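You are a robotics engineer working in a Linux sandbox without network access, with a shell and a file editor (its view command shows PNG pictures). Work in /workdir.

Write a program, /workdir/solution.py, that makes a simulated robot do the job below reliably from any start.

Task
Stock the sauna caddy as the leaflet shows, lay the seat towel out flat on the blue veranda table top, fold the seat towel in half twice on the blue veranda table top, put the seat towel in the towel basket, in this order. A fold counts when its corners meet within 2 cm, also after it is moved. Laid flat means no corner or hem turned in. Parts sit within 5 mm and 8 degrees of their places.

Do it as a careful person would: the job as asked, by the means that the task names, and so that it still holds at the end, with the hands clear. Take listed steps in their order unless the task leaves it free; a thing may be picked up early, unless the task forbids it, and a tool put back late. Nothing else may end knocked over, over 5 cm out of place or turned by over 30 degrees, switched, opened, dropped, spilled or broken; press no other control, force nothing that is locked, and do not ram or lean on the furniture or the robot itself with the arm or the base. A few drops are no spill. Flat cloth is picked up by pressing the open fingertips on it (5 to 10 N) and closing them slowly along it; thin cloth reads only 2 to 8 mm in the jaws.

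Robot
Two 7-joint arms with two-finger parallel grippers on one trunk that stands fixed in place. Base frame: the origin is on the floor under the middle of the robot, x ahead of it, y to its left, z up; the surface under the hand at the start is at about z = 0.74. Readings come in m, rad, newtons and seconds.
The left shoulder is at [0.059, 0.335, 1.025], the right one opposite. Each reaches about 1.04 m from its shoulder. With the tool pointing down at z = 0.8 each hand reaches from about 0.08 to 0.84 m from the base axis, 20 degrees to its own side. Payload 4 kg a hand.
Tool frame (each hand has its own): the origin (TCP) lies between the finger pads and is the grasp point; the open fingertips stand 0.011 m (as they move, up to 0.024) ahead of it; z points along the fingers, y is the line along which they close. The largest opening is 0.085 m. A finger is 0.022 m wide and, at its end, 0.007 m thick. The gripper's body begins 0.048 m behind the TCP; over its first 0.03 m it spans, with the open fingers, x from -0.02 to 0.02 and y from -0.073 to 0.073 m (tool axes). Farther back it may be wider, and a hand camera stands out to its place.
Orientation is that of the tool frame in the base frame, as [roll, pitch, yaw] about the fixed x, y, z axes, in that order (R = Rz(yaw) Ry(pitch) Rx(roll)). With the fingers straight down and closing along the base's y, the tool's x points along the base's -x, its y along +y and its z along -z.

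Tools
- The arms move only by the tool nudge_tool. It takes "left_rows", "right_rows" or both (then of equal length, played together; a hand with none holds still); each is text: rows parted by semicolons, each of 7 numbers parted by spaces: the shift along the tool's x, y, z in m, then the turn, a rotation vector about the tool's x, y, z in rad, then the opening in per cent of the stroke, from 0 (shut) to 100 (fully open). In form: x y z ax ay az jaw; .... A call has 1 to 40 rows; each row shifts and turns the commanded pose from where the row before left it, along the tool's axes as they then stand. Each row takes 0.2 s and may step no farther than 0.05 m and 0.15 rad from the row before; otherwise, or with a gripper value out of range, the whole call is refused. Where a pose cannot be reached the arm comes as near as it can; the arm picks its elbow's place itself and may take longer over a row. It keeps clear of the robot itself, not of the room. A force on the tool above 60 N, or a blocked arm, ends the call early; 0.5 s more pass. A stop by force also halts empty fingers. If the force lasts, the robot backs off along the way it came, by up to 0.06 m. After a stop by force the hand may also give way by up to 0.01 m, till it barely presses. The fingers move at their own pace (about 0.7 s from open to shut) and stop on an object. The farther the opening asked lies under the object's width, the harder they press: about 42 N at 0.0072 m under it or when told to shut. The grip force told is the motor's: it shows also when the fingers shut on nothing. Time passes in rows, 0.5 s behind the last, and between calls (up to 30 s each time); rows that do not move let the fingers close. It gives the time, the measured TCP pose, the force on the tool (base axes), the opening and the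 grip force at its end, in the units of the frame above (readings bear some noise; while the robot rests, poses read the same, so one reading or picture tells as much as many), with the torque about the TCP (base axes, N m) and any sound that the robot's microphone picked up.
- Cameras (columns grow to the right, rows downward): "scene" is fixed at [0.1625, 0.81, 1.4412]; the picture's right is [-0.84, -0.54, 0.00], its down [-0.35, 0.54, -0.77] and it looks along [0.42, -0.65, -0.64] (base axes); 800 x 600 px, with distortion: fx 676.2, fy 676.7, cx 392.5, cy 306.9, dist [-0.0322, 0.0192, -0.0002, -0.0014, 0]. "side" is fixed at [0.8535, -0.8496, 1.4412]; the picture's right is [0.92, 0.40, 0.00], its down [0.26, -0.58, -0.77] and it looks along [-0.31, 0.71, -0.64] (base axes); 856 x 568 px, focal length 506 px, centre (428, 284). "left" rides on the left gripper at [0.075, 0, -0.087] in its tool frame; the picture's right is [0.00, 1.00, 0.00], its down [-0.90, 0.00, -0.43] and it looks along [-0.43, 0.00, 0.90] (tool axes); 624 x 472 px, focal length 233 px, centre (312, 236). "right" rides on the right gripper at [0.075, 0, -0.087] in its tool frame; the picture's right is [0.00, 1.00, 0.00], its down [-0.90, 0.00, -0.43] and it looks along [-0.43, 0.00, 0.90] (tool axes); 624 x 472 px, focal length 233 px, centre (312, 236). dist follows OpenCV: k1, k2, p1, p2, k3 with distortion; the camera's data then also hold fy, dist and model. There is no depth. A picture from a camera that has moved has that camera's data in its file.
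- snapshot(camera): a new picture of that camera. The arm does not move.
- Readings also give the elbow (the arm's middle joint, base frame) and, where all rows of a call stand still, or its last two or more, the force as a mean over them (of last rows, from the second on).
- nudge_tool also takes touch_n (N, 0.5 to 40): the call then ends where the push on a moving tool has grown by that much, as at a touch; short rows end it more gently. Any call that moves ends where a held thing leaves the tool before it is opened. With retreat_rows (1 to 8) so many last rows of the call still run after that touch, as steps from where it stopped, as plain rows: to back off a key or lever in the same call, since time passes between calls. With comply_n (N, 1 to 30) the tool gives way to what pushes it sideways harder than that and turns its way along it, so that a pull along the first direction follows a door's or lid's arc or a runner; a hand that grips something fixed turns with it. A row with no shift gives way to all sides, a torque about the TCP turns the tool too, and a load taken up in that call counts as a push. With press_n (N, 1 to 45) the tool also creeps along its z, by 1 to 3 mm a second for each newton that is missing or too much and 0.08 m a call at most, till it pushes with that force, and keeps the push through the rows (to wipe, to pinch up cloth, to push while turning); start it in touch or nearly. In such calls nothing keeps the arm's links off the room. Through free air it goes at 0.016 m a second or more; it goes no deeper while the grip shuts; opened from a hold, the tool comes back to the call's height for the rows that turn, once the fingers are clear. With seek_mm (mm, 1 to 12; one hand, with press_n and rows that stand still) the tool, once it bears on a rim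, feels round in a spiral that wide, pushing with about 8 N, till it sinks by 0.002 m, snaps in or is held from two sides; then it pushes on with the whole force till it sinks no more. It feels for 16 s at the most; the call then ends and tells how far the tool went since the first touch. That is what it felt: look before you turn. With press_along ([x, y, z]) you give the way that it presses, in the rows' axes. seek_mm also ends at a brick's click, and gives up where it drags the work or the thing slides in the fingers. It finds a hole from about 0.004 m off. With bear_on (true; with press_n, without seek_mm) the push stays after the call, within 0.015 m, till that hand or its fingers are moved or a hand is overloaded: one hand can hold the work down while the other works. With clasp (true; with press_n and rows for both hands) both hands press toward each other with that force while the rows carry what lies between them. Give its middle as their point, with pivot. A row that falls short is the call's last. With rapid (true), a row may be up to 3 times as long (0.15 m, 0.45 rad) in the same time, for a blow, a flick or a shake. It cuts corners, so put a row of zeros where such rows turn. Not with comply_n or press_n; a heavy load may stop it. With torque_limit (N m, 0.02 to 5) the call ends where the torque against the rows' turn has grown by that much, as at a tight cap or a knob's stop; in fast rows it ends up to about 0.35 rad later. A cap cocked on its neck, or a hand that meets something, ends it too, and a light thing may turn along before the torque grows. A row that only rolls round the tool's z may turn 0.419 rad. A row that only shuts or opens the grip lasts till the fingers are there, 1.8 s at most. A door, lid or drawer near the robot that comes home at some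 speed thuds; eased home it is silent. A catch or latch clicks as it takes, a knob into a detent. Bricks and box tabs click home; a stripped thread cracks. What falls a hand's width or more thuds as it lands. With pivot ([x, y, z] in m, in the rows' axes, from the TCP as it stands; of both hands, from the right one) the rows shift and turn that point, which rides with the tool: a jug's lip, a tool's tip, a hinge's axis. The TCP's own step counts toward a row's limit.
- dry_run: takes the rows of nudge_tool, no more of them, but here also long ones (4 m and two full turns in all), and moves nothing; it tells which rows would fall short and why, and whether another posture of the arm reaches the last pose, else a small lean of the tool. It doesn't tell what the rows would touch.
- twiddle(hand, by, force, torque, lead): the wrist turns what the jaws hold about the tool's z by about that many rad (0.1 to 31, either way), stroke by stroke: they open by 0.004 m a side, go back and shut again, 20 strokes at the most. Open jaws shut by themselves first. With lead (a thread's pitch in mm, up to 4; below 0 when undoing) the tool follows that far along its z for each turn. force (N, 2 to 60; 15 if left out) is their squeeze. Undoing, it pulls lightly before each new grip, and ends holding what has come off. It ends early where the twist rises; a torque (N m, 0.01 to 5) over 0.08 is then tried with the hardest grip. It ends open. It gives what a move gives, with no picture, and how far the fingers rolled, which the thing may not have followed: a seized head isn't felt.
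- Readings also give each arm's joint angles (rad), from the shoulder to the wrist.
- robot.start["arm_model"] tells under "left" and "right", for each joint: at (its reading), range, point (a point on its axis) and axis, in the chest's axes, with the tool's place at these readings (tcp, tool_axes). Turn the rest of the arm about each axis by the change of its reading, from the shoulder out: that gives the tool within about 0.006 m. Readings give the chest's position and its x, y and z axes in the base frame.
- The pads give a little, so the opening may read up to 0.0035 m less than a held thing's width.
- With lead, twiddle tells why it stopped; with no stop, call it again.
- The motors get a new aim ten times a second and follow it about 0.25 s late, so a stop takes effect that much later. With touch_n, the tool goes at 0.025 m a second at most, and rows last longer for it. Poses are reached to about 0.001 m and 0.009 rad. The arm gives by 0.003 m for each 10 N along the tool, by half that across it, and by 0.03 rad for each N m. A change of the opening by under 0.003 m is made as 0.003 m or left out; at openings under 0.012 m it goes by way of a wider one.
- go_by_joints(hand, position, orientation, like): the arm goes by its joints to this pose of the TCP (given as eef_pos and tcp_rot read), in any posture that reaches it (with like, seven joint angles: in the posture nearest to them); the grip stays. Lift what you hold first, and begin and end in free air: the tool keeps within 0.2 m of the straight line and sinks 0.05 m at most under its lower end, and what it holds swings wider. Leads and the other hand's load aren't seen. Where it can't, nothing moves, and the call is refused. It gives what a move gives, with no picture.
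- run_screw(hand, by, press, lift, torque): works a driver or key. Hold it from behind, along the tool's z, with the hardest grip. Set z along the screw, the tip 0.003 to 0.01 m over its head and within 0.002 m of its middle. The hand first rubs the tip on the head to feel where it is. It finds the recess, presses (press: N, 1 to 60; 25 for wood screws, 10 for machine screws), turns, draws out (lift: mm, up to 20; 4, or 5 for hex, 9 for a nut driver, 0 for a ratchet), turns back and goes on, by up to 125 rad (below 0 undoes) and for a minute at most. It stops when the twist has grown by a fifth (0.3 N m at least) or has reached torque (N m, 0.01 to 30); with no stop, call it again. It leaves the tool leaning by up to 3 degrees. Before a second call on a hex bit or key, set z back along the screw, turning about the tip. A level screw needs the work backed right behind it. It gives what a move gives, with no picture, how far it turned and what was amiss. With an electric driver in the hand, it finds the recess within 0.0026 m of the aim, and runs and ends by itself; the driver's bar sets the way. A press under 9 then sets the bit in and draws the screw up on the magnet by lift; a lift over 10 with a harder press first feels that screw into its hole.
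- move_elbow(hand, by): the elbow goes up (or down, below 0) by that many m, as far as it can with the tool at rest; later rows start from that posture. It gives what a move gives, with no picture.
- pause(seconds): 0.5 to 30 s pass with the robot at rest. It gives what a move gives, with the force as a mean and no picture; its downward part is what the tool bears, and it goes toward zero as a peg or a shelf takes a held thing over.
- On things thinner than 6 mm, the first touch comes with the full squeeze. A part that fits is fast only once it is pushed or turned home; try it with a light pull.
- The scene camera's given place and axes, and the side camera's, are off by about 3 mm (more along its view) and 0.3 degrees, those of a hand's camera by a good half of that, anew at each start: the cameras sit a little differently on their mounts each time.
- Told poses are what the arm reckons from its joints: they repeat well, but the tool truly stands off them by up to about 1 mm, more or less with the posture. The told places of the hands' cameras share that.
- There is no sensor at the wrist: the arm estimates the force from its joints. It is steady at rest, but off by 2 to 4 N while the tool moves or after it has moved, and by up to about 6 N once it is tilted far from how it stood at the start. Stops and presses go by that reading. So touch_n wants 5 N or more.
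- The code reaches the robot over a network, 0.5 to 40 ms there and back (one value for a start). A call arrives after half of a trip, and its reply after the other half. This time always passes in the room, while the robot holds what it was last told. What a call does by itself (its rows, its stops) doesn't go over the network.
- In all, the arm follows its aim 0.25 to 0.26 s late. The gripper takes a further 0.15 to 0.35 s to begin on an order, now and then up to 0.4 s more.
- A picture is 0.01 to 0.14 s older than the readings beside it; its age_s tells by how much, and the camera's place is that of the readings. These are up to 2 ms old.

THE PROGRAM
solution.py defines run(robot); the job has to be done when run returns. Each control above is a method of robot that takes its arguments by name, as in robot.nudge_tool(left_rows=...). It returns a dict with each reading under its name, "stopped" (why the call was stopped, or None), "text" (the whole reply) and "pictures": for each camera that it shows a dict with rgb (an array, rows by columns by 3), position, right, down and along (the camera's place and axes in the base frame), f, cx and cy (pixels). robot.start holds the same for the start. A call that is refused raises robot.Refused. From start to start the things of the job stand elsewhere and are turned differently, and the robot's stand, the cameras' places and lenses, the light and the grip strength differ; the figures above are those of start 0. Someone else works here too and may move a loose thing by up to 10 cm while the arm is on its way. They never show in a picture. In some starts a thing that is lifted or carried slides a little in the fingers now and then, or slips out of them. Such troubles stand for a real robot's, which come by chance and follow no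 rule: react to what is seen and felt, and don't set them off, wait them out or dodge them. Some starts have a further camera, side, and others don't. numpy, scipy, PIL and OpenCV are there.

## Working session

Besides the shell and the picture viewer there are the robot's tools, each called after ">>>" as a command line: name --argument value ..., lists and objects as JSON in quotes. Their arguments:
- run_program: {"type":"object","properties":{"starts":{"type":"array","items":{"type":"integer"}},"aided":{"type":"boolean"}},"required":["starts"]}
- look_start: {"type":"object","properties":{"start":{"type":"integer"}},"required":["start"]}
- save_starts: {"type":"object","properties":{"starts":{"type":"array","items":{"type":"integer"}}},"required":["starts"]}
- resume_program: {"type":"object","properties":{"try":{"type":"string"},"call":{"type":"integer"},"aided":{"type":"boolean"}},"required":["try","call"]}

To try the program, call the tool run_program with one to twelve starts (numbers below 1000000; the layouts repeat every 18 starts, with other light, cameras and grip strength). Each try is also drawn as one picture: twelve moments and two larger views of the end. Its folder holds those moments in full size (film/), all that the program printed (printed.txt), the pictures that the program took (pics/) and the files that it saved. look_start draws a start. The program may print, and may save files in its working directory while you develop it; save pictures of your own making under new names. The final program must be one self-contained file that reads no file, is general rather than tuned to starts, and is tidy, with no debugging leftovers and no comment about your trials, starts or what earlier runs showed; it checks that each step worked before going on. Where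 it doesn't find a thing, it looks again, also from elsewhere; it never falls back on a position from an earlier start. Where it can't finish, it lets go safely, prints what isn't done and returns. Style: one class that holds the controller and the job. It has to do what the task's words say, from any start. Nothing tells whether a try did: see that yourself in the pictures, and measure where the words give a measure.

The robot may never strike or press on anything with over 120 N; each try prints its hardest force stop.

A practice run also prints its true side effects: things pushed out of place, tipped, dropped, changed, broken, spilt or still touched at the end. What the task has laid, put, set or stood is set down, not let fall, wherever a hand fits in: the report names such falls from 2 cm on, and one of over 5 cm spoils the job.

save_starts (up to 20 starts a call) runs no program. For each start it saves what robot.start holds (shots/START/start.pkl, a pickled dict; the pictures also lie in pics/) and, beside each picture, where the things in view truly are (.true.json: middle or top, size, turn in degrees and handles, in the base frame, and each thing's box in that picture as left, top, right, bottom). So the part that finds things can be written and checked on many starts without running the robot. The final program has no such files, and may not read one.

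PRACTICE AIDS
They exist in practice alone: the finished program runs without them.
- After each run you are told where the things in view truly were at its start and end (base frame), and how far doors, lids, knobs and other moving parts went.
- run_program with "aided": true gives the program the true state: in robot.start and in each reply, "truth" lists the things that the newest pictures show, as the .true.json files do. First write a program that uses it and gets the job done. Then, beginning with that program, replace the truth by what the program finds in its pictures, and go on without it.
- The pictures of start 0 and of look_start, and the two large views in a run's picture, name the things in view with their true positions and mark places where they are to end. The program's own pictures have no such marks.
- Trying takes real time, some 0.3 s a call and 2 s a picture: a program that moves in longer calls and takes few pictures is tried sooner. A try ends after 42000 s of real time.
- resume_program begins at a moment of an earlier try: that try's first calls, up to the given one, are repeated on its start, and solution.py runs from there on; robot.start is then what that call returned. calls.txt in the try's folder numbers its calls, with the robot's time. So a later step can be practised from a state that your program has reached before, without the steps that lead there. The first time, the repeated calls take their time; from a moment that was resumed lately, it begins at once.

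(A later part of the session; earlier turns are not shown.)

```bash
cd /workdir; cat dev/ir10.py; cat dev/ex.py; cat dev/devjob.py
```

```text
from ex import *
def scoop(j, d, th, lift, entry):
    low, high = sides(j); X = unit(low[1] - low[0]); Y = leftward(X); L = np.linalg.norm(low[1] - low[0]); at = lambda a, b: low[0] + a * X + b * Y
    A = lambda a, b, z, gap, t=0.0: tip_pose(j, 'left', at(a, b), z, bearing(X), gap, t * Y)
    B = lambda a, b, z, gap, t=th: tip_pose(j, 'right', at(a, b + (gap / 2 + 0.007) * np.cos(t)), z, bearing(X) - np.pi, gap, t * Y)   # b: the lower tip's heel
    gap = d + 0.012; j.park('left')
    j.go('right', B(L, -0.1, 0.2, 0.085, 0.0), B(entry + 0.03, -0.06, 0.05, 0.085))
    j.go('left', A(0.016, d - gap / 2, 0.15, gap), A(0.016, d - gap / 2, 0.02, gap, 0.05), rest=1)
    squeeze(j, {'left': A(0.016, d - gap / 2, 0.003, gap, 0.05)}, 0.0, drift=Y / 2); ease(j, {'left': j.goal['left']})
    j.go('left', A(0.03, d + 0.005, lift / 2, 0.0), A(0.016 + 0.35 * lift, d + 0.01, lift, 0.0), pace=0.02, rest=2); j.true_corners('lifted')
    j.go('right', B(entry, -0.025, 0.03, 0.085), B(entry, -0.025, 0.0015, 0.085), rest=2); j.peek('right')
    j.go('right', B(entry, 0.035, 0.0015, 0.085), pace=0.012, rest=2); j.peek('right'); j.true_corners('in')
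    j.move({'left': [A(0.03, d + 0.005, lift / 2, 0.0), A(0.016, d, 0.02, 0.0)],
            'right': [B((entry + L - 0.02) / 2, 0.035, 0.0015, 0.085), B(L - 0.02, 0.035, 0.0015, 0.085)]}, pace=0.012, rest=2); j.peek('right'); j.true_corners('run')
    j.go('right', B(L - 0.02, 0.035, 0.005, 0.05), B(L - 0.02, 0.035, 0.005, 0.02), B(L - 0.02, 0.037, 0.005, 0.0), pace=0.006, rest=4); j.note('shut', j.width('right')); j.peek('right')
    j.twist = {'left': -np.pi, 'right': -2 * np.pi}; j.measure_hold(); start = j.hold
    end = line(high, -0.045, 0.008, 0.018); arcs = np.linspace(0, np.pi, 11)[1:]; P = {'left': [], 'right': []}
    for a in arcs:
        h = shifted(Hold(*(np.array(start) + (1 - np.cos(a)) / 2 * np.subtract(end, start))), (0, 0), 0.08 * np.sin(a)); q = j.hands_at(h, 0.0)
        P['left'].append(q['left']); P['right'].append(q['right']._replace(roll=q['right'].roll - th * max(0, 1 - a / 2)))
    j.move(P, pace=0.02, rest=2); j.hold = end; j.true_corners('down'); j.peek('right')
    j.carry(shifted(end, 0.006 * Y), gap=0.016, rest=3)
    j.carry(shifted(end, 0.065 * Y), gap=0.016, pace=0.015); j.true_corners('open')
    j.carry(j.hold._replace(lift=0.15), gap=0.016); j.park(*SIDE)
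def main(j):
    j.restore('012_start11'); k = counter(); f = VARIANTS[k % len(VARIANTS)]
    j.note('VAR', f); scoop(j, *f); quarter(j, 'fold')
VARIANTS = [(0.048, 0.6, 0.1, 0.115)]
run = guard(main)
from res import *
def counter():
    f = '/workdir/dev/count.txt'; k = int(open(f).read()); open(f, 'w').write(str(k + 1)); return k
def squeeze(j, poses, final, depth=0.0035, drift=(0.0, 0.0), touch=True):
    """press and close to a final gap"""
    closing = {}
    for hand, pose in poses.items():
        if touch: j.go(hand, pose._replace(z=pose.z - 0.008), touch_n=6)
        level = j.tool(hand)[0][2] - depth if touch else pose.z
        gaps = np.linspace(pose.gap, final, 2 + int((pose.gap - final) / 0.0055))
        sag = np.array([tip_reach(g) for g in gaps]); levels = level + 0.85 * np.r_[0, sag[:-1] - sag[0]]
        shut = np.r_[0, pose.gap - gaps[:-1]]
        closing[hand] = [pose._replace(x=pose.x + 0.001 * (k % 2) + drift[0] * d, y=pose.y + drift[1] * d, z=z, gap=gap) for k, (z, gap, d) in enumerate(zip(levels, gaps, shut))]
    j.move(closing, rest=3)
    j.note('squeeze', round(final, 3), [(j.width(h), j.state[h + '_ft_force'][2]) for h in poses])
    return {h: p[-1] for h, p in closing.items()}
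def ease(j, last, top=0.02):
    j.move({h: [p._replace(z=p.z + rise) for rise in np.geomspace(0.0015, top, 9)] for h, p in last.items()}, rest=1)
    j.note('eased', [j.width(h) for h in last])
def pressed(j, poses, final, force=7, drift=0.0):
    """touch, then close under a steady push"""
    for hand, pose in poses.items(): j.go(hand, pose._replace(z=pose.z - 0.008), touch_n=6)
    gap = next(iter(poses.values())).gap
    gaps = np.r_[np.linspace(gap, final, 2 + int((gap - final) / 0.007)), final, final]
    j.state = j.robot.nudge_tool(**{h + '_rows': '; '.join(f'{0.001 * (-1) ** k} 0 0 0 0 0 {100 * g / STROKE:.1f}' for k, g in enumerate(gaps)) for h in poses}, press_n=force)
    j.note('pressed', final, [(j.width(h), j.state[h + '_ft_force'][2]) for h in poses])
    for h in poses: j.resync(h); j.goal[h] = j.goal[h]._replace(gap=final)
    return {h: j.goal[h] for h in poses}
def leaned(j, hold, gap, lean):
    """hands at a hold, leaning toward -y about the fingertips"""
    out = {}
    for h, p in j.hands_at(hold, gap).items():
        q = p._replace(roll=lean * np.sign(np.cos(p.yaw))); shift = tip_reach(gap) * (tool_axes(p)[:, 2] - tool_axes(q)[:, 2])
        out[h] = Pose(*(q[:3] + shift + (gap / 2 + 0.007) * abs(np.sin(lean)) * UP), *q[3:])
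    return out
def along(j, steps, **k):
    P = [leaned(j, *s) for s in steps]; j.hold = steps[-1][0]
    return j.move({h: [p[h] for p in P] for h in SIDE}, **k)
def tilted_at(j, hold, gap, tilt):
    """hands at a hold with the fingers pointing a little along the horizontal vector tilt (its length is the angle)"""
    out = {}
    for h, p in j.hands_at(hold, gap).items():
        a = np.linalg.norm(tilt); axes = Rotation.from_rotvec(np.cross(-UP, raised(tilt, 0.0))).as_matrix() @ tool_axes(p)
        yaw, pitch, roll = Rotation.from_matrix(axes * [-1, 1, -1]).as_euler('ZYX')
        low = lambda A: np.abs(A[2, :2]) @ (0.011, gap / 2 + 0.007)
        shift = tip_reach(gap) * (tool_axes(p)[:, 2] - axes[:, 2]) + (low(axes) - low(tool_axes(p))) * UP
        out[h] = Pose(*(p[:3] + shift), p.yaw + wrap(yaw - p.yaw), -pitch, roll, gap)
    return out
def path(j, steps, **k):
    P = [tilted_at(j, *s) for s in steps]; j.hold = steps[-1][0]
    return j.move({h: [p[h] for p in P] for h in SIDE}, **k)
def spread(c):
    return int(1000 * cdist(c, c).max())
def quarter(j, tag):
    corners = j.lies_as(j.see_towel(j.site, 1.0), np.array(TOWEL) / 2, 0.06, 0.07); j.note('==', tag, spread(j.true_corners(tag))); return corners
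def edge_pinch(j, a, b, inward, d, tilt, inset=0.014, beyond=0.012, depth=0.0035):
    """a: right end, b: left end"""
    way = unit(b - a); gap = d + beyond; mid = (d - beyond) / 2 * inward
    grip = hold_between(*raised([b - inset * way + mid, a + inset * way + mid], 0.0))
    j.note('twist', j.choose_twist([grip], gap), j.twist)
    def pinch(poses, press=True):
        tilted = tilted_at(j, grip, gap, tilt * inward)
        j.move({h: [p._replace(z=p.z + 0.02)] for h, p in tilted.items()}); j.peek('right')
        last = squeeze(j, tilted, d / 2, depth, drift=inward / 2); j.peek('right')
        last = squeeze(j, last, 0.0, drift=inward / 2, touch=False); j.true_corners('p2')
        ease(j, last); j.peek(*SIDE)
        return True
    j.pinch = pinch
    j.pinch_pair(grip, gap)
    j.hold = shifted(j.hold, gap / 2 * inward)
def tip_pose(j, hand, place, lift, yaw, gap, tilt):
    """fingertips' middle over place, lowest point at lift, fingers pointing along the horizontal vector tilt"""
    up = tool_axes(Pose(0, 0, 0, yaw)); axes = Rotation.from_rotvec(np.cross(-UP, raised(np.array(tilt, float), 0.0))).as_matrix() @ up
    y, pitch, roll = Rotation.from_matrix(axes * [-1, 1, -1]).as_euler('ZYX')
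    tips = raised(place, TABLE + lift + np.abs(axes[2, :2]) @ (0.011, gap / 2 + 0.007))
    return Pose(*(tips - tip_reach(gap) * axes[:, 2]), yaw + wrap(y - yaw), -pitch, roll, gap)
def sides(j):
    c = j.lies_as(j.see_towel(j.site, 1.05), (TOWEL[1], TOWEL[0] / 2), 0.03, 0.04); j.true_corners('half')
    return [sorted(side, key=lambda p: p[0]) for side in np.split(c[np.argsort(c[:, 1])], 2)]
def line(ends, depth, lift, inset=0.016):
    way = unit(ends[1] - ends[0]); off = depth * leftward(way)
    return hold_between(*raised([ends[0] + inset * way + off, ends[1] - inset * way + off], lift))
import sys, pickle, time, json, traceback
sys.path.insert(0, '/workdir/dev')
from core import *
import core
np.set_printoptions(suppress=True, linewidth=200, precision=4)
NAMES = {'first can': 'berry cordial can', 'second can': 'berry cordial can', 'green bottle': 'green scent bottle', 'brown bottle': 'brown scent bottle',
         'grey bottle': 'grey scent bottle', 'balm pot': 'foot balm pot', 'soap': 'round yellow soap', 'brush': 'round bath brush'}

def watchdog(limit):
    """Ends a practice try that takes too long."""
    import threading, os, signal, faulthandler
    def late(*a): raise TimeoutError('watchdog')
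    try:
        signal.signal(signal.SIGALRM, late); signal.alarm(int(limit))
    except ValueError:
        pass
    t = threading.Timer(limit + 120, lambda: os._exit(3)); t.daemon = True; t.start()

class Spy:
    """Logs every call of the robot."""
    def __init__(s, robot):
        s._r = robot; s.start = robot.start; s.Refused = robot.Refused; s.n = 0; s.truth = robot.start.get('truth'); s.t = robot.start.get('t', 0)
        s.f = open('log.txt', 'w', buffering=1); s.t0 = time.time()
    def __getattr__(s, name):
        fn = getattr(s._r, name)
        def call(**kw):
            r = fn(**kw); s.n += 1
            if r.get('truth') and (name == 'snapshot' or not s.truth): s.truth = r['truth']
            s.t = r.get('t', s.t)
            if r.get('stopped') and 'as much as was asked' not in r['stopped']: print(f'  [{s.n}] STOP', r['stopped'][:200], file=s.f)
            for l in r['text'].split('\n'):
                if name != 'dry_run' and any(k in l for k in ('out of reach', 'sound', 'heard', 'thud', 'click')): print(f'  [{s.n}] !!', l[:200], file=s.f)
            return r
        return call

class Dev(SaunaJob):
    LIMIT = 3300
    def __init__(s, robot):
        s.views = []; watchdog(s.LIMIT)
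        super().__init__(Spy(robot))
    def note(s, *a):
        print(f'[{s.robot.n} v{len(s.views) - 1} t{s.robot.t:.0f} r{time.time() - s.robot.t0:.0f}]', *a, file=s.robot.f)
    def look(s, hand):
        v = super().look(hand)
        s.views.append(dict(hand=hand, tool=v['tool'], gap=s.width(hand), truth=s.robot.truth, mount=s.mount[hand].copy(), n=s.robot.n, goal=dict(s.goal),
                            tools={h: s.tool(h) for h in SIDE}, by=sys._getframe(1).f_code.co_name))
        v['index'] = len(s.views) - 1; s.save()
        return v
    def save(s):
        pickle.dump(s.views, open('views.pkl', 'wb'))
    def things(s, name):
        return [t for t in s.robot.truth if t['name'] == name] if s.robot.truth else []
```

```bash
cd /workdir; sed -n 1,330p dev/core.py
```

```text
"""Stock the sauna caddy, then spread the seat towel, fold it twice and put it in its basket."""
from collections import namedtuple
from itertools import product

import cv2
import numpy as np
from scipy.optimize import least_squares
from scipy.spatial.distance import cdist
from scipy.spatial.transform import Rotation

TABLE = 0.74
STROKE = 0.085
UP = np.array([0.0, 0.0, 1.0])
SIDE = {"left": 1.0, "right": -1.0}
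OTHER = {"left": "right", "right": "left"}
SHOULDER = {"left": np.array([0.06, 0.335, 1.025]), "right": np.array([0.06, -0.335, 1.025])}
POSTURE = [-0.2, 0.35, -0.5, 1.45, 0.2, 1.4, 2.4]

# A hand's pose. At yaw 0 the fingers close along y and the camera is on the robot's side;
# pitch leans the fingers away from the camera, roll leans them to the left.
Pose = namedtuple("Pose", "x y z yaw pitch roll gap", defaults=(0.0, 0.0, STROKE))

# Where both hands hold the towel: their middle, the fingertips' height over the table, the direction
# from the right hand to the left one, and their distance.
Hold = namedtuple("Hold", "x y lift angle span")

# A round part: its outline as (radius, height) from the foot up, the colour of each stretch of the
# outline and of the top, the height of the fingertips on it, and its hole in the caddy's axes.
Part = namedtuple("Part", "name outline colours tips hole")
CAN = ((0.024, 0), (0.0265, 0.004), (0.0265, 0.083), (0.024, 0.092))
BOTTLE = ((0.017, 0), (0.017, 0.033), (0.017, 0.055), (0.017, 0.063), (0.0105, 0.074), (0.0115, 0.077), (0.0115, 0.09))
POT = ((0.0205, 0), (0.0205, 0.04), (0.021, 0.041), (0.021, 0.052))
SOAP = ((0.022, 0), (0.023, 0.002), (0.023, 0.034), (0.0215, 0.036))
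BRUSH = ((0.0225, 0), (0.0225, 0.015), (0.024, 0.017), (0.024, 0.03), (0.011, 0.037), (0.011, 0.052),
         (0.0155, 0.054), (0.0155, 0.062), (0.012, 0.066))
PARTS = (  # in the leaflet's order
    Part("first can", CAN, (None, "red", None, "metal"), 0.05, (-0.035, 0.12)),
    Part("second can", CAN, (None, "red", None, "metal"), 0.05, (0.035, 0.12)),
    Part("green bottle", BOTTLE, ("green", None, "green", "green", None, "black", "black"), 0.036, (0.035, 0.043)),
    Part("brown bottle", BOTTLE, ("brown", None, "brown", "brown", None, "black", "black"), 0.036, (-0.035, 0.043)),
    Part("balm pot", POT, ("white", None, "blue", "blue"), 0.026, (0.035, -0.034)),
    Part("grey bottle", BOTTLE, ("grey", None, "grey", "grey", None, "black", "black"), 0.036, (-0.035, -0.034)),
    Part("soap", SOAP, (None, "yellow", None, "yellow"), 0.0215, (-0.035, -0.111)),
    Part("brush", BRUSH, (None,) + ("wood",) * 8, 0.0215, (0.035, -0.111)),
)
CADDY_SIZE = (0.144, 0.32)
CADDY_TOP = TABLE + 0.022
CADDY_FLOOR = TABLE + 0.008
HOLE_PLAY = 0.0015
TALLEST = TABLE + 0.1
LEAFLET = (0.181, 0.42, 0.265)  # depth, width and height of the leaning sheet
BASKET = (0.275, 0.225, 0.04)
TABLE_DEPTH = 0.69
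TOWEL = (0.43, 0.33)
STRIPE_PITCH = 0.068
CELL = 0.0015  # the grain of the towel's maps
SQUARE = np.array([(-0.5, -0.5), (0.5, -0.5), (0.5, 0.5), (-0.5, 0.5)])

# Cloth as seen from above: its outline (counter-clockwise) and area, a map of its red stripes with the
# place of that map's first cell, and whether the picture's border cuts it.
Cloth = namedtuple("Cloth", "outline area origin red cut")

# A hem as a polyline with the cloth on its left, the length of cloth that hangs from it, and how whole it looks.
Hem = namedtuple("Hem", "line drop merit")

# Colours as the middle and the spread of log(red / green), log(blue / green) and log(brightness).
COLOURS = {
    "table": ((-0.42, 0.26, -0.7), (0.14, 0.09, 0.6)), "black": ((0.06, -0.03, -1.45), (0.14, 0.12, 0.4)),
    "blue": ((-0.42, 0.41, -0.22), (0.15, 0.09, 0.25)), "brown": ((0.37, -0.28, -1.2), (0.14, 0.2, 0.4)),
    "green": ((-0.53, -0.42, -1.1), (0.16, 0.18, 0.45)), "grey": ((-0.02, 0.03, -0.8), (0.09, 0.08, 0.35)),
    "metal": ((0.32, -0.3, -0.55), (0.18, 0.24, 0.35)), "red": ((1.1, 0.27, -0.7), (0.35, 0.16, 0.4)),
    "white": ((0.02, -0.03, -0.45), (0.08, 0.08, 0.45)), "wood": ((0.33, -0.5, -0.3), (0.08, 0.11, 0.4)),
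    "yellow": ((0.07, -0.52, -0.2), (0.09, 0.2, 0.3)),
}


def spin(angle):
    """The matrix that turns plane vectors by an angle."""
    c, s = np.cos(angle), np.sin(angle)
    return np.array([[c, -s], [s, c]])


def heading(angle):
    return np.stack([np.cos(angle), np.sin(angle)], -1)


def bearing(vector):
    return np.arctan2(vector[1], vector[0])


def wrap(angle):
    return (angle + np.pi) % (2 * np.pi) - np.pi


def unit(vectors):
    return vectors / np.maximum(np.linalg.norm(vectors, axis=-1, keepdims=True), 1e-12)


def raised(points, z):
    """Plane points as space points at a height."""
    points = np.asarray(points, float)
    return np.concatenate([points, np.broadcast_to(z, points.shape[:-1])[..., None]], -1)


def tool_axes(pose):
    return Rotation.from_euler("ZYX", [pose.yaw, -pose.pitch, pose.roll]).as_matrix() * [-1, 1, -1]


def tip_reach(gap):
    """How far the fingertips stand ahead of the grasp point."""
    return np.sqrt(0.057 ** 2 - (max(gap, 0.0) / 2 - 0.005) ** 2) - 0.0325


def hand_boxes(gap):
    """The hand as boxes (low corner, high corner) in the tool's axes; the first six are the fingers."""
    tip, half = tip_reach(gap), max(gap, 0.0) / 2
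    finger = [((-0.011, half, tip - 0.042), (0.011, half + 0.015, tip)),
              ((-0.02, half + 0.004, tip - 0.062), (0.02, half + 0.034, tip - 0.04)),
              ((-0.02, 0.0, -0.1), (0.02, 0.058 + half / 3, -0.048))]
    mirrored = [((a[0], -b[1], a[2]), (b[0], -a[1], b[2])) for a, b in finger]
    body = [((-0.058, -0.025, -0.12), (0.0, 0.025, -0.079)), ((-0.04, -0.04, -0.2), (0.04, 0.04, -0.098)),
            ((0.066, -0.016, -0.115), (0.102, 0.016, -0.079)), ((0.0, -0.047, -0.175), (0.082, 0.047, -0.132))]
    return np.array(finger + mirrored + body)


def box_points(boxes, spacing):
    """Points that fill boxes, corners included."""
    clouds = []
    for low, high in boxes:
        ticks = [np.linspace(a, b, 2 + int((b - a) / spacing)) for a, b in zip(low, high)]
        clouds.append(np.stack(np.meshgrid(*ticks), -1).reshape(-1, 3))
    return np.vstack(clouds)


def radius(part):
    return max(r for r, _ in part.outline)


def height(part):
    return part.outline[-1][1]


def project(view, points):
    """Pixels (column, row) of space points."""
    local = (points - view["origin"]) @ view["axes"].T
    return view["centre"] + view["f"] * local[..., :2] / np.maximum(local[..., 2:], 1e-3)


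def on_plane(view, pixels, z):
    """Where the sight lines through pixels meet a level plane."""
    rays = raised((np.asarray(pixels, float) - view["centre"]) / view["f"], 1.0) @ view["axes"]
    return (view["origin"] + rays * (z - view["origin"][2]) / rays[..., 2:])[..., :2]


def sample(image, pixels):
    """An image's values at pixels; zero outside it."""
    flat = np.ascontiguousarray(pixels, np.float32).reshape(-1, 2)
    rows = -(-len(flat) // 1024)
    grid = np.resize(flat, (rows, 1024, 2))
    values = cv2.remap(image, grid, None, cv2.INTER_LINEAR, borderMode=cv2.BORDER_CONSTANT)
    return values.reshape(rows * 1024, -1)[:len(flat)].reshape(pixels.shape[:-1] + image.shape[2:])


def plane_grid(low, high, cell):
    """Plane points whose first index runs along x and whose second along y."""
    return np.stack(np.meshgrid(np.arange(low[0], high[0], cell), np.arange(low[1], high[1], cell), indexing="ij"), -1)


def remounted(view, mount):
    """The view with its camera shifted and turned on its mount."""
    told_origin, told_axes = view["told"]
    return dict(view, origin=told_origin + mount[:3] @ told_axes,
                axes=Rotation.from_rotvec(mount[3:]).as_matrix() @ told_axes)


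def image_normals(view, points, tangents):
    """Pixels of points on an edge, and the edge's normals in the picture."""
    pixels = project(view, points)
    along = unit(project(view, points + 1e-4 * tangents) - pixels)
    return pixels, along[:, ::-1] * [-1, 1]


def caddy_edges():
    """Points on the edges of the caddy's top, and tangents that have the wood on their left."""
    points, tangents = [], []
    corners = np.array([(-1, -1), (1, -1), (1, 1), (-1, 1)]) * CADDY_SIZE / 2
    for a, b in zip(corners, np.roll(corners, -1, 0)):
        shares = np.linspace(0.04, 0.96, int(np.linalg.norm(b - a) / 0.008))[:, None]
        points.append(a + shares * (b - a))
        tangents.append(unit(b - a) + 0 * shares)
    angles = np.linspace(0, 2 * np.pi, 24, endpoint=False)
    for part in PARTS:
        points.append(part.hole + (radius(part) + HOLE_PLAY) * heading(angles))
        tangents.append(heading(angles - np.pi / 2))
    return np.vstack(points), np.vstack(tangents)


def placed(frame, points):
    """Points given in the axes of a frame (x, y, yaw), in the base frame."""
    return frame[:2] + np.asarray(points) @ spin(frame[2]).T


def within(frame, points):
    """Points of the base frame in the axes of a frame."""
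    return (np.asarray(points) - frame[:2]) @ spin(frame[2])


def part_contour(part, foot, axis, eye):
    """The edges of a part that show from an eye point: points and tangents."""
    r, h = np.array(part.outline).T
    toward = eye - foot
    across = toward - axis * (toward @ axis)
    u = unit(across + 1e-9 * np.cross(axis, [0.3, 0.5, 0.8]))
    v = np.cross(axis, u)
    points, tangents = [], []
    angles = np.linspace(0, 2 * np.pi, 40, endpoint=False)[:, None]
    ring, round_ring = np.cos(angles) * u + np.sin(angles) * v, np.cos(angles) * v - np.sin(angles) * u
    slopes = np.arctan2(np.diff(r), np.diff(h))
    for i in range(len(r)):
        if i in (0, len(r) - 1) or slopes[i - 1] - slopes[i] > 0.2:
            points.append(foot + h[i] * axis + r[i] * ring)
            tangents.append(round_ring)
    for i in np.flatnonzero((np.abs(slopes) < 0.05) & (np.diff(h) > 0.005)):
        if np.linalg.norm(across) > r[i]:
            graze = np.arccos(r[i] / np.linalg.norm(across))
            levels = np.arange(h[i] + 0.002, h[i + 1], 0.004)[:, None]
            for angle in (graze, -graze):
                points.append(foot + levels * axis + r[i] * (np.cos(angle) * u + np.sin(angle) * v))
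                tangents.append(axis + 0 * levels)
    points, tangents = np.vstack(points), np.vstack(tangents)
    sight = points[:, None] - foot + np.linspace(0.001, 0.1, 50)[:, None] * unit(eye - points)[:, None]
    level = sight @ axis
    spread = np.linalg.norm(sight - level[..., None] * axis, axis=-1)
    shown = ~np.any(spread < np.interp(level, h, r, left=0, right=0) - 0.0004, axis=1)
    return points[shown], tangents[shown]


def likeness(view, colour):
    """How much each pixel looks like a colour rather than like the table or anything else (0 to 1)."""
    def density(name):
        middle, spread = np.float32(COLOURS[name])
        return np.exp(-0.5 * np.sum(((view["tint"] - middle) / spread) ** 2, axis=-1))

    if colour not in view:
        view[colour] = density(colour) / (density(colour) + (colour != "table") * density("table") + 0.05)
    return view[colour]


def part_skin(part):
    """Spots on a part: colour, radius, angle from the viewer's side, height, outward and upward normal."""
    spots = [(part.colours[-1], 0.65 * part.outline[-1][0], angle, height(part), 0.0, 1.0) for angle in range(6)]
    for (r0, h0), (r1, h1), colour in zip(part.outline, part.outline[1:], part.colours):
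        length = np.hypot(r1 - r0, h1 - h0)
        for share in ((0.5,) if length < 0.02 else (0.2, 0.5, 0.8)) if colour else ():
            spots += [(colour, r0 + share * (r1 - r0), angle, h0 + share * (h1 - h0), (h1 - h0) / length, (r0 - r1) / length)
                      for angle in (-0.8, 0.0, 0.8)]
    return spots


def colour_match(views, part, feet):
    """How well the pictures show a part's colours where it would stand on each of the feet (0 to 1)."""
    total, weights = 0.0, 0.0
    for view in views:
        toward = view["origin"] - feet
        azimuth, toward = np.arctan2(toward[..., 1], toward[..., 0]), unit(toward)
        for colour, r, angle, h, outward, upward in part_skin(part):
            out = heading(azimuth + angle)
            pixels = project(view, feet + raised(r * out, h))
            facing = np.maximum(np.sum(raised(outward * out, upward) * toward, axis=-1) - 0.15, 0)
            weight = facing * sample(view["free"], pixels) * (0.3 if colour in ("black", "metal") else 1.0)
            weight = weight * (sample(view["rgb"], pixels).min(-1) < 0.8)  # glare tells nothing
            total, weights = total + weight * sample(likeness(view, colour), pixels), weights + weight
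    return (total + 0.3) / (weights + 1.0)


def ring_match(views, part, grid, cell):
    """How well the pictures show a part's top and widest rim as circles round each point of a grid."""
    total, weights = 0.0, 0.0
    for r, h in {part.outline[-1], max(part.outline)}:
        patch = plane_grid((-20 * cell,) * 2, (20.5 * cell,) * 2, cell)
        ring = np.exp(-0.5 * ((np.linalg.norm(patch, axis=-1) - r) / (0.6 * cell)) ** 2)
        ring, double = np.float32(ring / ring.sum()), np.float32(2 * np.arctan2(patch[..., 1], patch[..., 0]))
        for view in views:
            pixels = project(view, raised(grid, TABLE + h))
            gx, gy = np.gradient(sample(view["soft"], pixels), axis=(0, 1))
            free = sample(view["free"], pixels)
            scale = free / (np.sum(gx * gx + gy * gy, axis=-1) + 0.03 ** 2)
            total = total + (cv2.filter2D(scale * np.sum(gx * gx - gy * gy, axis=-1), -1, ring * np.cos(double))
                             + cv2.filter2D(scale * np.sum(2 * gx * gy, axis=-1), -1, ring * np.sin(double)))
            weights = weights + cv2.filter2D(free, -1, ring)
    return total / (weights + 1.0)


def peaks(image, count, spacing):
    """Indices of an image's highest local maxima."""
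    image = np.float32(image)
    found = np.argwhere(image == cv2.dilate(image, np.ones((2 * spacing + 1,) * 2, np.uint8)))
    return tuple(found[np.argsort(-image[tuple(found.T)])[:count]].T)


def edge_support(view, points, tangents, shifts):
    """How much of an outline, moved by each of the shifts, lies on the picture's edges, and how much is in view."""
    _, normals = image_normals(view, points, tangents)
    pixels = project(view, points + shifts[:, None])
    gx, gy = sample(view["gx"], pixels), sample(view["gy"], pixels)
    across = np.linalg.norm(gx * normals[:, :1] + gy * normals[:, 1:], axis=-1)
    along = np.linalg.norm(gx * normals[:, 1:] - gy * normals[:, :1], axis=-1)
    strength = np.maximum(across - along, 0)
    free = sample(view["free"], pixels)
    return np.mean(free * strength / (strength + 0.04), axis=1), free.mean(1)


def locate_part(views, part, foot, span):
    """Lay an upright part's outline on the pictures' edges, up to a span from a foot. Returns foot and support."""
    for reach, cell in ((span, max(span / 12, 0.001)), (max(span / 10, 0.001), 0.00025)):
        shifts = raised(plane_grid((-reach, -reach), (reach + cell / 2,) * 2, cell).reshape(-1, 2), 0.0)
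        on_edges, in_view = np.sum([edge_support(view, *part_contour(part, foot, UP, view["origin"]), shifts)
                                    for view in views], axis=0)
        support = on_edges / np.maximum(in_view, 0.4 * len(views))
        foot = foot + shifts[np.argmax(support)]
    return foot, support.max()


def rim(corners, count):
    """Points along a flat outline's sides, away from its corners, and directions that lead inward."""
    points, inward = [], []
    for a, b, c in zip(corners, np.roll(corners, -1, 0), np.roll(corners, -2, 0)):
        shares = np.linspace(0.12, 0.88, count)[:, None]
        points.append(a + shares * (b - a))
        inward.append(unit(c - b) + 0 * shares)
```

```bash
cd /workdir; grep -n "def \|^class " dev/core.py | sed -n 1,200p; cat dev/res.py
```

```text
77:def spin(angle):
83:def heading(angle):
87:def bearing(vector):
91:def wrap(angle):
95:def unit(vectors):
99:def raised(points, z):
105:def tool_axes(pose):
109:def tip_reach(gap):
114:def hand_boxes(gap):
126:def box_points(boxes, spacing):
135:def radius(part):
139:def height(part):
143:def project(view, points):
149:def on_plane(view, pixels, z):
155:def sample(image, pixels):
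164:def plane_grid(low, high, cell):
169:def remounted(view, mount):
176:def image_normals(view, points, tangents):
183:def caddy_edges():
198:def placed(frame, points):
203:def within(frame, points):
208:def part_contour(part, foot, axis, eye):
238:def likeness(view, colour):
240:    def density(name):
249:def part_skin(part):
260:def colour_match(views, part, feet):
276:def ring_match(views, part, grid, cell):
294:def peaks(image, count, spacing):
301:def edge_support(view, points, tangents, shifts):
313:def locate_part(views, part, foot, span):
324:def rim(corners, count):
334:def fit_outline(views, shade, corners, low, high):
356:def find_leaflet(views):
362:def find_basket(views, low=(0.3, -0.65, -0.8), high=(0.8, -0.1, 0.8)):
367:def warmth(view, grid, z=TABLE + 0.003):
374:def table_front(view):
384:def map_cloth(view, grid, clear):
405:def spaced(outline, step):
413:def vertices(outline, play):
418:def leftward(vector):
422:def red_along(cloth, line, depths):
429:def leg(cloth, point, reach):
435:def bluntness(cloth, point, reaches):
441:def find_hems(cloth):
463:def find_corners(cloth):
475:def find_tip(cloth, direction):
482:def fit_sheet(cloth):
501:def hold_between(left, right):
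506:def shifted(hold, step, rise=0.0):
510:class SaunaJob:
513:    def __init__(self, robot):
533:    def tool(self, hand):
538:    def width(self, hand):
541:    def resync(self, hand):
548:    def move(self, paths, pace=0.045, rest=0, **options):
584:    def go(self, hand, *poses, **options):
587:    def rise(self, hand, z):
591:    def set_gap(self, hand, gap, rest=1):
597:    def wrist_yaw(self, hand, place, yaw):
603:    def spare_reach(self, hand, pose):
611:    def park_pose(self, hand):
614:    def home(self, hand):
625:    def look(self, hand):
630:    def make_view(self, hand, picture, tool, gap):
648:    def spot_caddy(self, view):
674:    def caddy_hits(self, view, frame, reach):
689:    def fit_caddy(self, views, frame, reaches=(5, 2.5, 1.5), calibrate=False):
697:        def misses(trial, hits, softness):
713:    def find_caddy(self, view):
720:    def calibrate(self, views):
734:    def obstacles(self, spared):
747:    def clearance(self, pose, cloud, posts):
753:    def plan_grip(self, part, foot, pitches, play):
773:    def survey(self, turn):
784:    def find_parts(self, views):
807:    def take_stock(self, turn):
824:    def holds(self, part):
827:    def pick(self, part):
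851:    def check_caddy(self):
859:    def seat(self, part, pose):
872:    def let_go(self, part):
876:    def stock(self, part):
901:    def stock_caddy(self):
917:    def room(self, points):
919:        def from_box(frame, size):
926:    def look_down(self, hand, place, z):
932:    def find_site(self):
950:    def map_towel(self, view):
954:    def see_towel(self, place, z=1.13):
969:    def leaning(self, hand, place, lift, yaw, gap):
985:    def nearest_yaw(self, hand, place, way):
990:    def fits(self, hand, pose):
996:    def apart(self, *poses):
1001:    def park(self, *hands):
1012:    def hands_at(self, hold, gap):
1016:    def carry(self, *holds, gap=0.0, pace=0.04, **options):
1026:    def measure_hold(self):
1030:    def grips(self, *hands):
1033:    def pinch(self, poses, press=True):
1053:    def drop(self, *hands):
1058:    def pinch_tip(self, hand, tip, inward):
1071:    def choose_twist(self, holds, gap):
1088:    def plan_lay(self, grip, gap, end, way, length):
1098:    def pinch_pair(self, hold, gap):
1111:    def lay(self, holds, gap, least=0.0):
1125:    def release(self, hold):
1132:    def abandon(self):
1149:    def draw_out(self, hand):
1169:    def stretch(self):
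1183:    def open_heap(self, cloth, turn):
1211:    def lay_by_hem(self, hem):
1232:    def smooth(self, corners):
1252:    def lies_as(self, cloth, size, stray, misfit):
1263:    def spread_towel(self):
1283:    def fold(self, corners, layers):
1295:    def stow(self):
1305:def run(robot):
"""set a job up for a resumed try"""
from devjob import *
import re
class R(Dev):
    DEPTH=0.002; INSET=0.012; GAP=0.04; ROUNDS=6; FOLD_GAP=0.04
    def restore(s, run):
        log = open(f'/workdir/runs/{run}/log.txt').read(); f = lambda t: np.array(t.split(), float)
        m = re.findall(r'calibrated \[(.*?)\] \S+ \[(.*?)\]', log)[-1]
        s.caddy = f(m[0]); s.mount['left'] = f(m[1]) / 1000
        s.leaflet = f(re.findall(r'leaflet \[(.*?)\]', log)[-1]); s.basket = f(re.findall(r'basket \[(.*?)\]', log)[-1])
        s.front = float(re.findall(r'front ([\d.]+)', log)[-1]); s.site = f(re.findall(r'site \[(.*?)\]', log)[-1])
        s.stocked = list(PARTS)
        s.note('calibrated', s.caddy, 1, s.mount['left'] * 1000); s.note('leaflet', s.leaflet); s.note('front', s.front, 'basket', s.basket); s.note('site', s.site); s.note('STOCKED')
        for h in SIDE:
            s.goal[h] = s.goal[h]._replace(yaw=s.wrist_yaw(h, s.goal[h], s.goal[h].yaw)[0])
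    def truth(s):
        return (s.things('seat towel') or [None])[0]
    def tell(s, tag):
        t = s.truth()
        if t: s.note('T', tag, 'open', t['lies_open'], 'top', t['top_z'], t['own_corners'])
    def true_corners(s, tag=None):
        s.robot.snapshot(camera='scene')
        c = np.array(s.truth()['own_corners'])
        if tag: s.note('C', tag, np.round((c - (0, 0, 0.741)) * 1000).astype(int).tolist(), s.truth()['top_z'])
        return c
    def peek(s, *hands):
        for h in hands: s.look(h)
    def scene(s):
        s.robot.snapshot(camera='scene')
def guard(fn, cls=R):
    def run(robot):
        j = cls(robot)
        try: fn(j)
        except Exception: j.note(traceback.format_exc())
        finally: j.save()
    return run
```

```bash
cd /workdir; sed -n 330,660p dev/core.py
```

```text
        inward.append(unit(c - b) + 0 * shares)
    return np.vstack(points), np.vstack(inward)


def fit_outline(views, shade, corners, low, high):
    """The frame (x, y, yaw) between two bounds in which a light rectangle stands out best, and how well."""
    points, inward = rim(np.array(corners), 6)
    images = [shade(view["soft"]) for view in views]
    for cell in (0.012, 0.004, 0.0015):
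        shifts = raised(plane_grid(low, high, cell).reshape(-1, 1, 2), 0.0)
        best = (-1.0, None)
        for yaw in np.arange(low[2], high[2], 5 * cell):
            turn = Rotation.from_rotvec(yaw * UP).as_matrix()
            total, weights = 0.0, 0.0
            for view, image in zip(views, images):
                inner, outer = (project(view, shifts + (points + way * (cell + 0.001) * inward) @ turn.T) for way in (1, -1))
                free = sample(view["free"], inner) * sample(view["free"], outer)
                total = total + np.sum(free * np.tanh(10 * (sample(image, inner) - sample(image, outer))), axis=1)
                weights = weights + free.sum(1)
            merit = total / (weights + 3.0 * len(views))
            if merit.max() > best[0]:
                best = merit.max(), np.r_[shifts[np.argmax(merit), 0, :2], yaw]
        low, high = (best[1] + way * cell * np.array([1.2, 1.2, 6]) for way in (-1, 1))
    return best[1], best[0]


def find_leaflet(views):
    depth, width, top = LEAFLET
    corners = [(0, -width / 2, TABLE), (depth, -width / 2, TABLE + top), (depth, width / 2, TABLE + top), (0, width / 2, TABLE)]
    return fit_outline(views, lambda soft: soft.min(-1), corners, (0.5, -0.1, -0.4), (0.95, 0.7, 0.4))


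def find_basket(views, low=(0.3, -0.65, -0.8), high=(0.8, -0.1, 0.8)):
    corners = np.array([(-0.5, -0.5, 1), (0.5, -0.5, 1), (0.5, 0.5, 1), (-0.5, 0.5, 1)]) * BASKET + TABLE * UP
    return fit_outline(views, lambda soft: soft[..., 0] - 0.5 * soft[..., 2], corners, low, high)


def warmth(view, grid, z=TABLE + 0.003):
    """For the points of a level grid: log(red / blue), log(red / green), red, and whether they are in view."""
    pixels = project(view, raised(grid, z))
    red, green, blue = np.moveaxis(np.log(sample(view["rgb"], pixels) + 0.02), -1, 0)
    return cv2.GaussianBlur(red - blue, (0, 0), 0.8), red - green, np.exp(red), sample(view["free"], pixels) > 0.5


def table_front(view):
    """The x of the table's front edge, or None if too little of it shows."""
    grid = plane_grid((0.1, -0.4), (0.7, 0.4), 0.003)
    warm, _, _, shown = warmth(view, grid)
    blue = cv2.morphologyEx(np.uint8(shown & (warm < np.percentile(warm[shown], 8) + 0.3)), cv2.MORPH_OPEN, np.ones((9, 9)))
    first = blue.argmax(0)
    edge = grid[first[(first > 3) & shown[first - 3, np.arange(len(first))]], 0, 0]
    return np.percentile(edge, 30) if len(edge) > 40 else None


def map_cloth(view, grid, clear):
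    """The largest red-striped thing that lies on the clear part of the blue table, or None."""
    warm, redness, light, shown = warmth(view, grid)
    clear = clear & shown
    table = np.percentile(warm[clear], 20) if clear.any() else 0.0
    other = clear & (warm > table + 0.35)
    if other.sum() < 3000:
        return None
    lit = light > 0.38 * np.percentile(light[other], 95)  # the table is warm too where it lies in deep shadow
    mask = np.uint8(clear & lit & (warm > 0.4 * table + 0.6 * np.median(warm[other & lit])))
    mask = cv2.morphologyEx(cv2.morphologyEx(mask, cv2.MORPH_CLOSE, np.ones((3, 3))), cv2.MORPH_OPEN, np.ones((2, 2)))
    stripes = redness > np.median(redness[other & lit]) + 0.35
    contours = cv2.findContours(mask, cv2.RETR_EXTERNAL, cv2.CHAIN_APPROX_NONE)[0]
    for contour in sorted(contours, key=cv2.contourArea, reverse=True)[:3]:
        mask = cv2.drawContours(np.zeros_like(mask), [contour], 0, 1, cv2.FILLED)
        if np.sum(mask & stripes) > 100:
            return Cloth(grid[0, 0] + contour[:, 0, ::-1] * CELL, mask.sum() * CELL ** 2, grid[0, 0],
                         np.float32(mask & stripes), np.any(cv2.dilate(mask, np.ones((7, 7))) & ~shown))
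    return None


def spaced(outline, step):
    """A closed outline's points at equal steps."""
    closed = np.vstack([outline, outline[:1]])
    way = np.r_[0, np.cumsum(np.linalg.norm(np.diff(closed, axis=0), axis=1))]
    ticks = np.arange(0, way[-1], step)
    return np.stack([np.interp(ticks, way, column) for column in closed.T], -1)


def vertices(outline, play):
    """The corners of the polygon that follows an outline within some play."""
    return cv2.approxPolyDP(np.float32(outline), play, True)[:, 0].astype(float)


def leftward(vector):
    return unit(vector)[..., ::-1] * [-1, 1]


def red_along(cloth, line, depths):
    """For points along a polyline with the cloth on its left: whether red lies at any of some depths inside."""
    length = np.linalg.norm(np.diff(line, axis=0), axis=1).sum()
    probes = spaced(line, 0.002)[:int(length / 0.002) + 1, None] + np.array(depths)[:, None] * leftward(line[-1] - line[0])
    return sample(cloth.red, ((probes - cloth.origin) / CELL)[..., ::-1]).max(1) > 0.5


def leg(cloth, point, reach):
    """The way from a point of the outline to the one that lies a reach farther along it (or back, below 0)."""
    onward = np.roll(cloth.outline, -np.linalg.norm(cloth.outline - point, axis=1).argmin(), 0)[::int(np.sign(reach))]
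    return onward[np.argmax(np.linalg.norm(onward - point, axis=1) > abs(reach))] - point


def bluntness(cloth, point, reaches):
    """How far the outline is from a square corner with straight legs at a point (rad)."""
    ahead, behind = (np.array([bearing(leg(cloth, point, way * reach)) for reach in reaches]) for way in (1, -1))
    return np.abs(wrap(behind[:, None] - ahead - np.pi / 2)).max()


def find_hems(cloth):
    """Stretches of the outline that look like hems; the stripes run along the short hems and across the long ones."""
    corners = vertices(cloth.outline, 0.003)
    blunt = np.array([min(bluntness(cloth, corner, (0.025, 0.06)), 1.0) for corner in corners])
    hems = []
    for first in range(len(corners)):
        for count in range(2, min(len(corners), 10) + 1):
            chosen = (first + np.arange(count)) % len(corners)
            line = corners[chosen]
            chord = np.linalg.norm(line[-1] - line[0])
            if not 0.235 < chord < TOWEL[0] + 0.025 or np.any(unit(np.diff(line, axis=0)) @ unit(line[-1] - line[0]) < 0.7):
                continue
            flaws = 0.15 * blunt[chosen[[0, -1]]].sum() + 2 * np.abs((line - line[0]) @ leftward(line[-1] - line[0])).max()
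            lined = red_along(cloth, line, np.arange(0.001, 0.022, 0.002)).mean()
            crossings = 0.002 * np.diff(np.flatnonzero(np.diff(np.int8(red_along(cloth, line, (0.012, 0.014)))) > 0))
            if lined > 0.8 and chord < TOWEL[1] + 0.025:
                hems.append(Hem(line, TOWEL[0], chord / TOWEL[1] - flaws - (1 - lined)))
            elif chord > 0.8 * TOWEL[0] and np.sum(np.abs(crossings - STRIPE_PITCH) < 0.007) >= 4:
                hems.append(Hem(line, TOWEL[1], chord / TOWEL[0] - flaws))
    return hems


def find_corners(cloth):
    """Places where the outline shows one of the towel's own corners, and the way from each into the cloth."""
    found = []
    for point in vertices(cloth.outline, 0.003):
        ahead, behind = leg(cloth, point, 0.035), leg(cloth, point, -0.035)
        lined = [red_along(cloth, point + np.array(line), np.arange(0.001, 0.022, 0.002)).mean()
                 for line in ((0.15 * ahead, ahead), (behind, 0.15 * behind))]
        if bluntness(cloth, point, (0.018, 0.035)) < 0.45 and max(lined) > 0.85 and min(lined) < 0.7:
            found.append((point, unit(unit(ahead) + unit(behind))))
    return found


def find_tip(cloth, direction):
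    """The outline's farthest point in a direction, and the way from there into the cloth."""
    tip = cloth.outline[np.argmax(cloth.outline @ direction)]
    ahead, behind = bearing(leg(cloth, tip, 0.035)), bearing(leg(cloth, tip, -0.035))
    return tip, heading(ahead + (behind - ahead) % (2 * np.pi) / 2)


def fit_sheet(cloth):
    """The four corners of straight sides laid along the outline, and how far the outline strays from them."""
    points = spaced(cloth.outline, 0.003)
    corners = cv2.boxPoints(cv2.minAreaRect(np.float32(points))).astype(float)
    for _ in range(3):
        normals = leftward(np.roll(corners, -1, 0) - corners)
        nearest = np.abs(np.sum((points[:, None] - corners) * normals, axis=-1)).argmin(1)
        if np.bincount(nearest, minlength=4).min() < 5:
            break
        lines = np.array([cv2.fitLine(np.float32(1000 * points[nearest == side]), cv2.DIST_L1, 0, 0.01, 0.01)[:, 0]
                          for side in range(4)])
        normals = leftward(lines[:, :2])
        levels = np.sum(normals * lines[:, 2:], axis=1) / 1000
        corners = np.array([np.linalg.lstsq(normals[[side - 1, side]], levels[[side - 1, side]], rcond=None)[0]
                            for side in range(4)])
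    strays = np.linalg.norm(spaced(corners, 0.002)[:, None] - points, axis=-1)
    return corners, max(strays.min(0).max(), strays.min(1).max())


def hold_between(left, right):
    """The hold whose fingertips are at two points, given as x, y and height over the table."""
    return Hold(*(left + right) / 2, np.pi / 2 + wrap(bearing(left - right) - np.pi / 2), np.linalg.norm(left - right))


def shifted(hold, step, rise=0.0):
    return hold._replace(x=hold.x + step[0], y=hold.y + step[1], lift=hold.lift + rise)


class SaunaJob:
    """The controller of both arms and the job that they do."""

    def __init__(self, robot):
        self.robot = robot
        self.state = robot.start
        self.mount = {hand: np.zeros(6) for hand in SIDE}
        self.goal = {hand: Pose(0, 0, 0, 0.0) for hand in SIDE}
        for hand in SIDE:
            self.resync(hand)
        self.caddy = None
        self.leaflet = None
        self.basket = None
        self.front = None
        self.site = None
        self.hold = None
        self.twist = {}
        self.last_held = np.zeros(2)
        self.loose = {}
        self.stocked = []

    # ---- arms ----

    def tool(self, hand):
        """The measured place and axes of a tool."""
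        return (np.array(self.state[hand + "_eef_pos"]),
                Rotation.from_euler("xyz", self.state[hand + "_tcp_rot"]).as_matrix())

    def width(self, hand):
        return self.state[hand + "_gripper_width"]

    def resync(self, hand):
        """Take the measured pose as the hand's goal."""
        place, axes = self.tool(hand)
        yaw, pitch, roll = Rotation.from_matrix(axes * [-1, 1, -1]).as_euler("ZYX")
        old = self.goal[hand]
        self.goal[hand] = Pose(*place, old.yaw + wrap(yaw - old.yaw), -pitch, roll, old.gap)

    def move(self, paths, pace=0.045, rest=0, **options):
        """Lead each hand of `paths` through its list of poses. Returns whether they arrived."""
        rows = {hand: [] for hand in paths}
        at = {hand: self.tool(hand) for hand in paths}
        for leg in zip(*paths.values()):
            ends = dict(zip(paths, leg))
            count = max(int(np.ceil(max(np.linalg.norm(end[:3] - at[hand][0]) / pace,
                                        np.linalg.norm(np.subtract(end, self.goal[hand])[3:6]) / 0.12, 1)))
                        for hand, end in ends.items())
            for hand, end in ends.items():
                begin = np.array(self.goal[hand])
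                begin[:3] = at[hand][0]
                for share in np.arange(1, count + 1) / count:
                    pose = Pose(*(begin + share * (end - begin)))
                    place, axes = at[hand]
                    at[hand] = np.array(pose[:3]), tool_axes(pose)
                    step = np.r_[(at[hand][0] - place) @ axes, Rotation.from_matrix(axes.T @ at[hand][1]).as_rotvec()]
                    rows[hand].append((step, end.gap))
                self.goal[hand] = end
        for hand in paths:
            rows[hand] += [(np.zeros(6), self.goal[hand].gap)] * rest
        for first in range(0, len(rows[hand]), 40):
            texts = {hand + "_rows": "; ".join(" ".join(f"{v:.5f}" for v in step) + f" {100 * np.clip(gap / STROKE, 0, 1):.1f}"
                                               for step, gap in rows[hand][first:first + 40]) for hand in paths}
            self.state = self.robot.nudge_tool(**texts, **options)
            if self.state["stopped"] or "out of reach" in self.state["text"]:
                break
        arrived = not self.state["stopped"]
        for hand in paths:
            place, axes = self.tool(hand)
            miss = np.linalg.norm(place - at[hand][0])
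            if self.state["stopped"] or miss > 0.01 or Rotation.from_matrix(axes.T @ at[hand][1]).magnitude() > 0.025:
                self.resync(hand)
            arrived = arrived and miss < 0.015
        return arrived

    def go(self, hand, *poses, **options):
        return self.move({hand: poses}, **options)

    def rise(self, hand, z):
        if self.goal[hand].z < z:
            self.go(hand, self.goal[hand]._replace(z=z))

    def set_gap(self, hand, gap, rest=1):
        """Move only the fingers."""
        self.goal[hand] = self.goal[hand]._replace(gap=gap)
        row = f"0 0 0 0 0 0 {100 * np.clip(gap / STROKE, 0, 1):.1f}"
        self.state = self.robot.nudge_tool(**{hand + "_rows": "; ".join([row] * (1 + rest))})

    def wrist_yaw(self, hand, place, yaw):
        """The turn equal to yaw that the wrist can reach at a place, and how far it is from the wrist's ends."""
        azimuth = bearing(np.subtract(place[:2], SHOULDER[hand][:2]))
        wound = (SIDE[hand] * (yaw - azimuth) + 0.3) % (2 * np.pi) - 0.3
        return azimuth + SIDE[hand] * wound, min(wound - 0.12, 5.45 - wound)

    def spare_reach(self, hand, pose):
        """How far a pose lies inside what the arm's length and the wrist's bend allow."""
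        along = tool_axes(pose)[:, 2]
        wrist = pose[:3] - 0.31 * along - SHOULDER[hand]
        span = np.linalg.norm(wrist)
        slant = np.arccos(np.clip((span ** 2 + 0.314 ** 2 - 0.421 ** 2) / (2 * span * 0.314), -1, 1))
        return min(0.728 - span, 0.2 * (1.95 + slant - np.arccos(wrist @ along / span)))

    def park_pose(self, hand):
        return Pose(0.4, 0.3 * SIDE[hand], 1.12, 0.2 * SIDE[hand], gap=self.goal[hand].gap)

    def home(self, hand):
        """Go to the parking place in the usual posture."""
        pose = self.park_pose(hand)
        self.rise(hand, 1.05)
        self.state = self.robot.go_by_joints(hand=hand, position=list(pose[:3]), like=POSTURE,
                                             orientation=Rotation.from_matrix(tool_axes(pose)).as_euler("xyz").tolist())
        self.goal[hand] = pose
        self.resync(hand)

    # ---- pictures ----

    def look(self, hand):
        """A picture from a hand's camera, with its gradients and a mask of what the fingers leave free."""
        picture = self.robot.snapshot(camera=hand)["pictures"][hand]
        return self.make_view(hand, picture, self.tool(hand), self.width(hand))

    def make_view(self, hand, picture, tool, gap):
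        rgb = np.asarray(picture["rgb"], np.float32) / 255
        told = np.array(picture["position"]), np.array([picture[key] for key in ("right", "down", "along")])
        view = remounted(dict(hand=hand, rgb=rgb, told=told, f=picture["f"], tool=tool,
                              centre=np.array([picture["cx"], picture["cy"]]) - 0.5), self.mount[hand])
        soft = view["soft"] = cv2.GaussianBlur(np.sqrt(rgb), (0, 0), 0.7)
        view["gx"], view["gy"] = (cv2.Sobel(soft, cv2.CV_32F, *order) / 8 for order in ((1, 0), (0, 1)))
        logs = np.log(soft ** 2 + 0.02)
        view["tint"] = np.dstack([logs[..., 0] - logs[..., 1], logs[..., 2] - logs[..., 1], logs.max(-1)])
        free = np.ones(rgb.shape[:2], np.float32)
        for box in hand_boxes(gap)[:6]:
            corners = project(view, tool[0] + box_points([box], 1.0) @ tool[1].T)
            cv2.fillConvexPoly(free, cv2.convexHull(corners.astype(np.int32)), 0)
        view["free"] = cv2.erode(free, np.ones((9, 9), np.uint8), borderType=cv2.BORDER_CONSTANT, borderValue=0)
        return view

    # ---- the caddy ----

    def spot_caddy(self, view):
        """The caddy's frame by a match of its light top and dark holes, and how good the match is."""
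        cell = 0.004
        grid = plane_grid(view["origin"][:2] - 0.6, view["origin"][:2] + 0.6, cell)
        pixels = project(view, raised(grid, CADDY_TOP))
        red = np.sqrt(cv2.GaussianBlur(view["rgb"][..., 0], (0, 0), 1.0))
        free = sample(view["free"], pixels)
        image = free * sample(red, pixels) + (1 - free) * 0.6
        patch = plane_grid((-0.184, -0.184), (0.186, 0.186), cell)
        best = (-1.0, None)
        for yaw in np.arange(0, 2 * np.pi, np.pi / 36):
            local = patch @ spin(yaw)
            outside = (np.abs(local) - np.array(CADDY_SIZE) / 2).max(-1)
```

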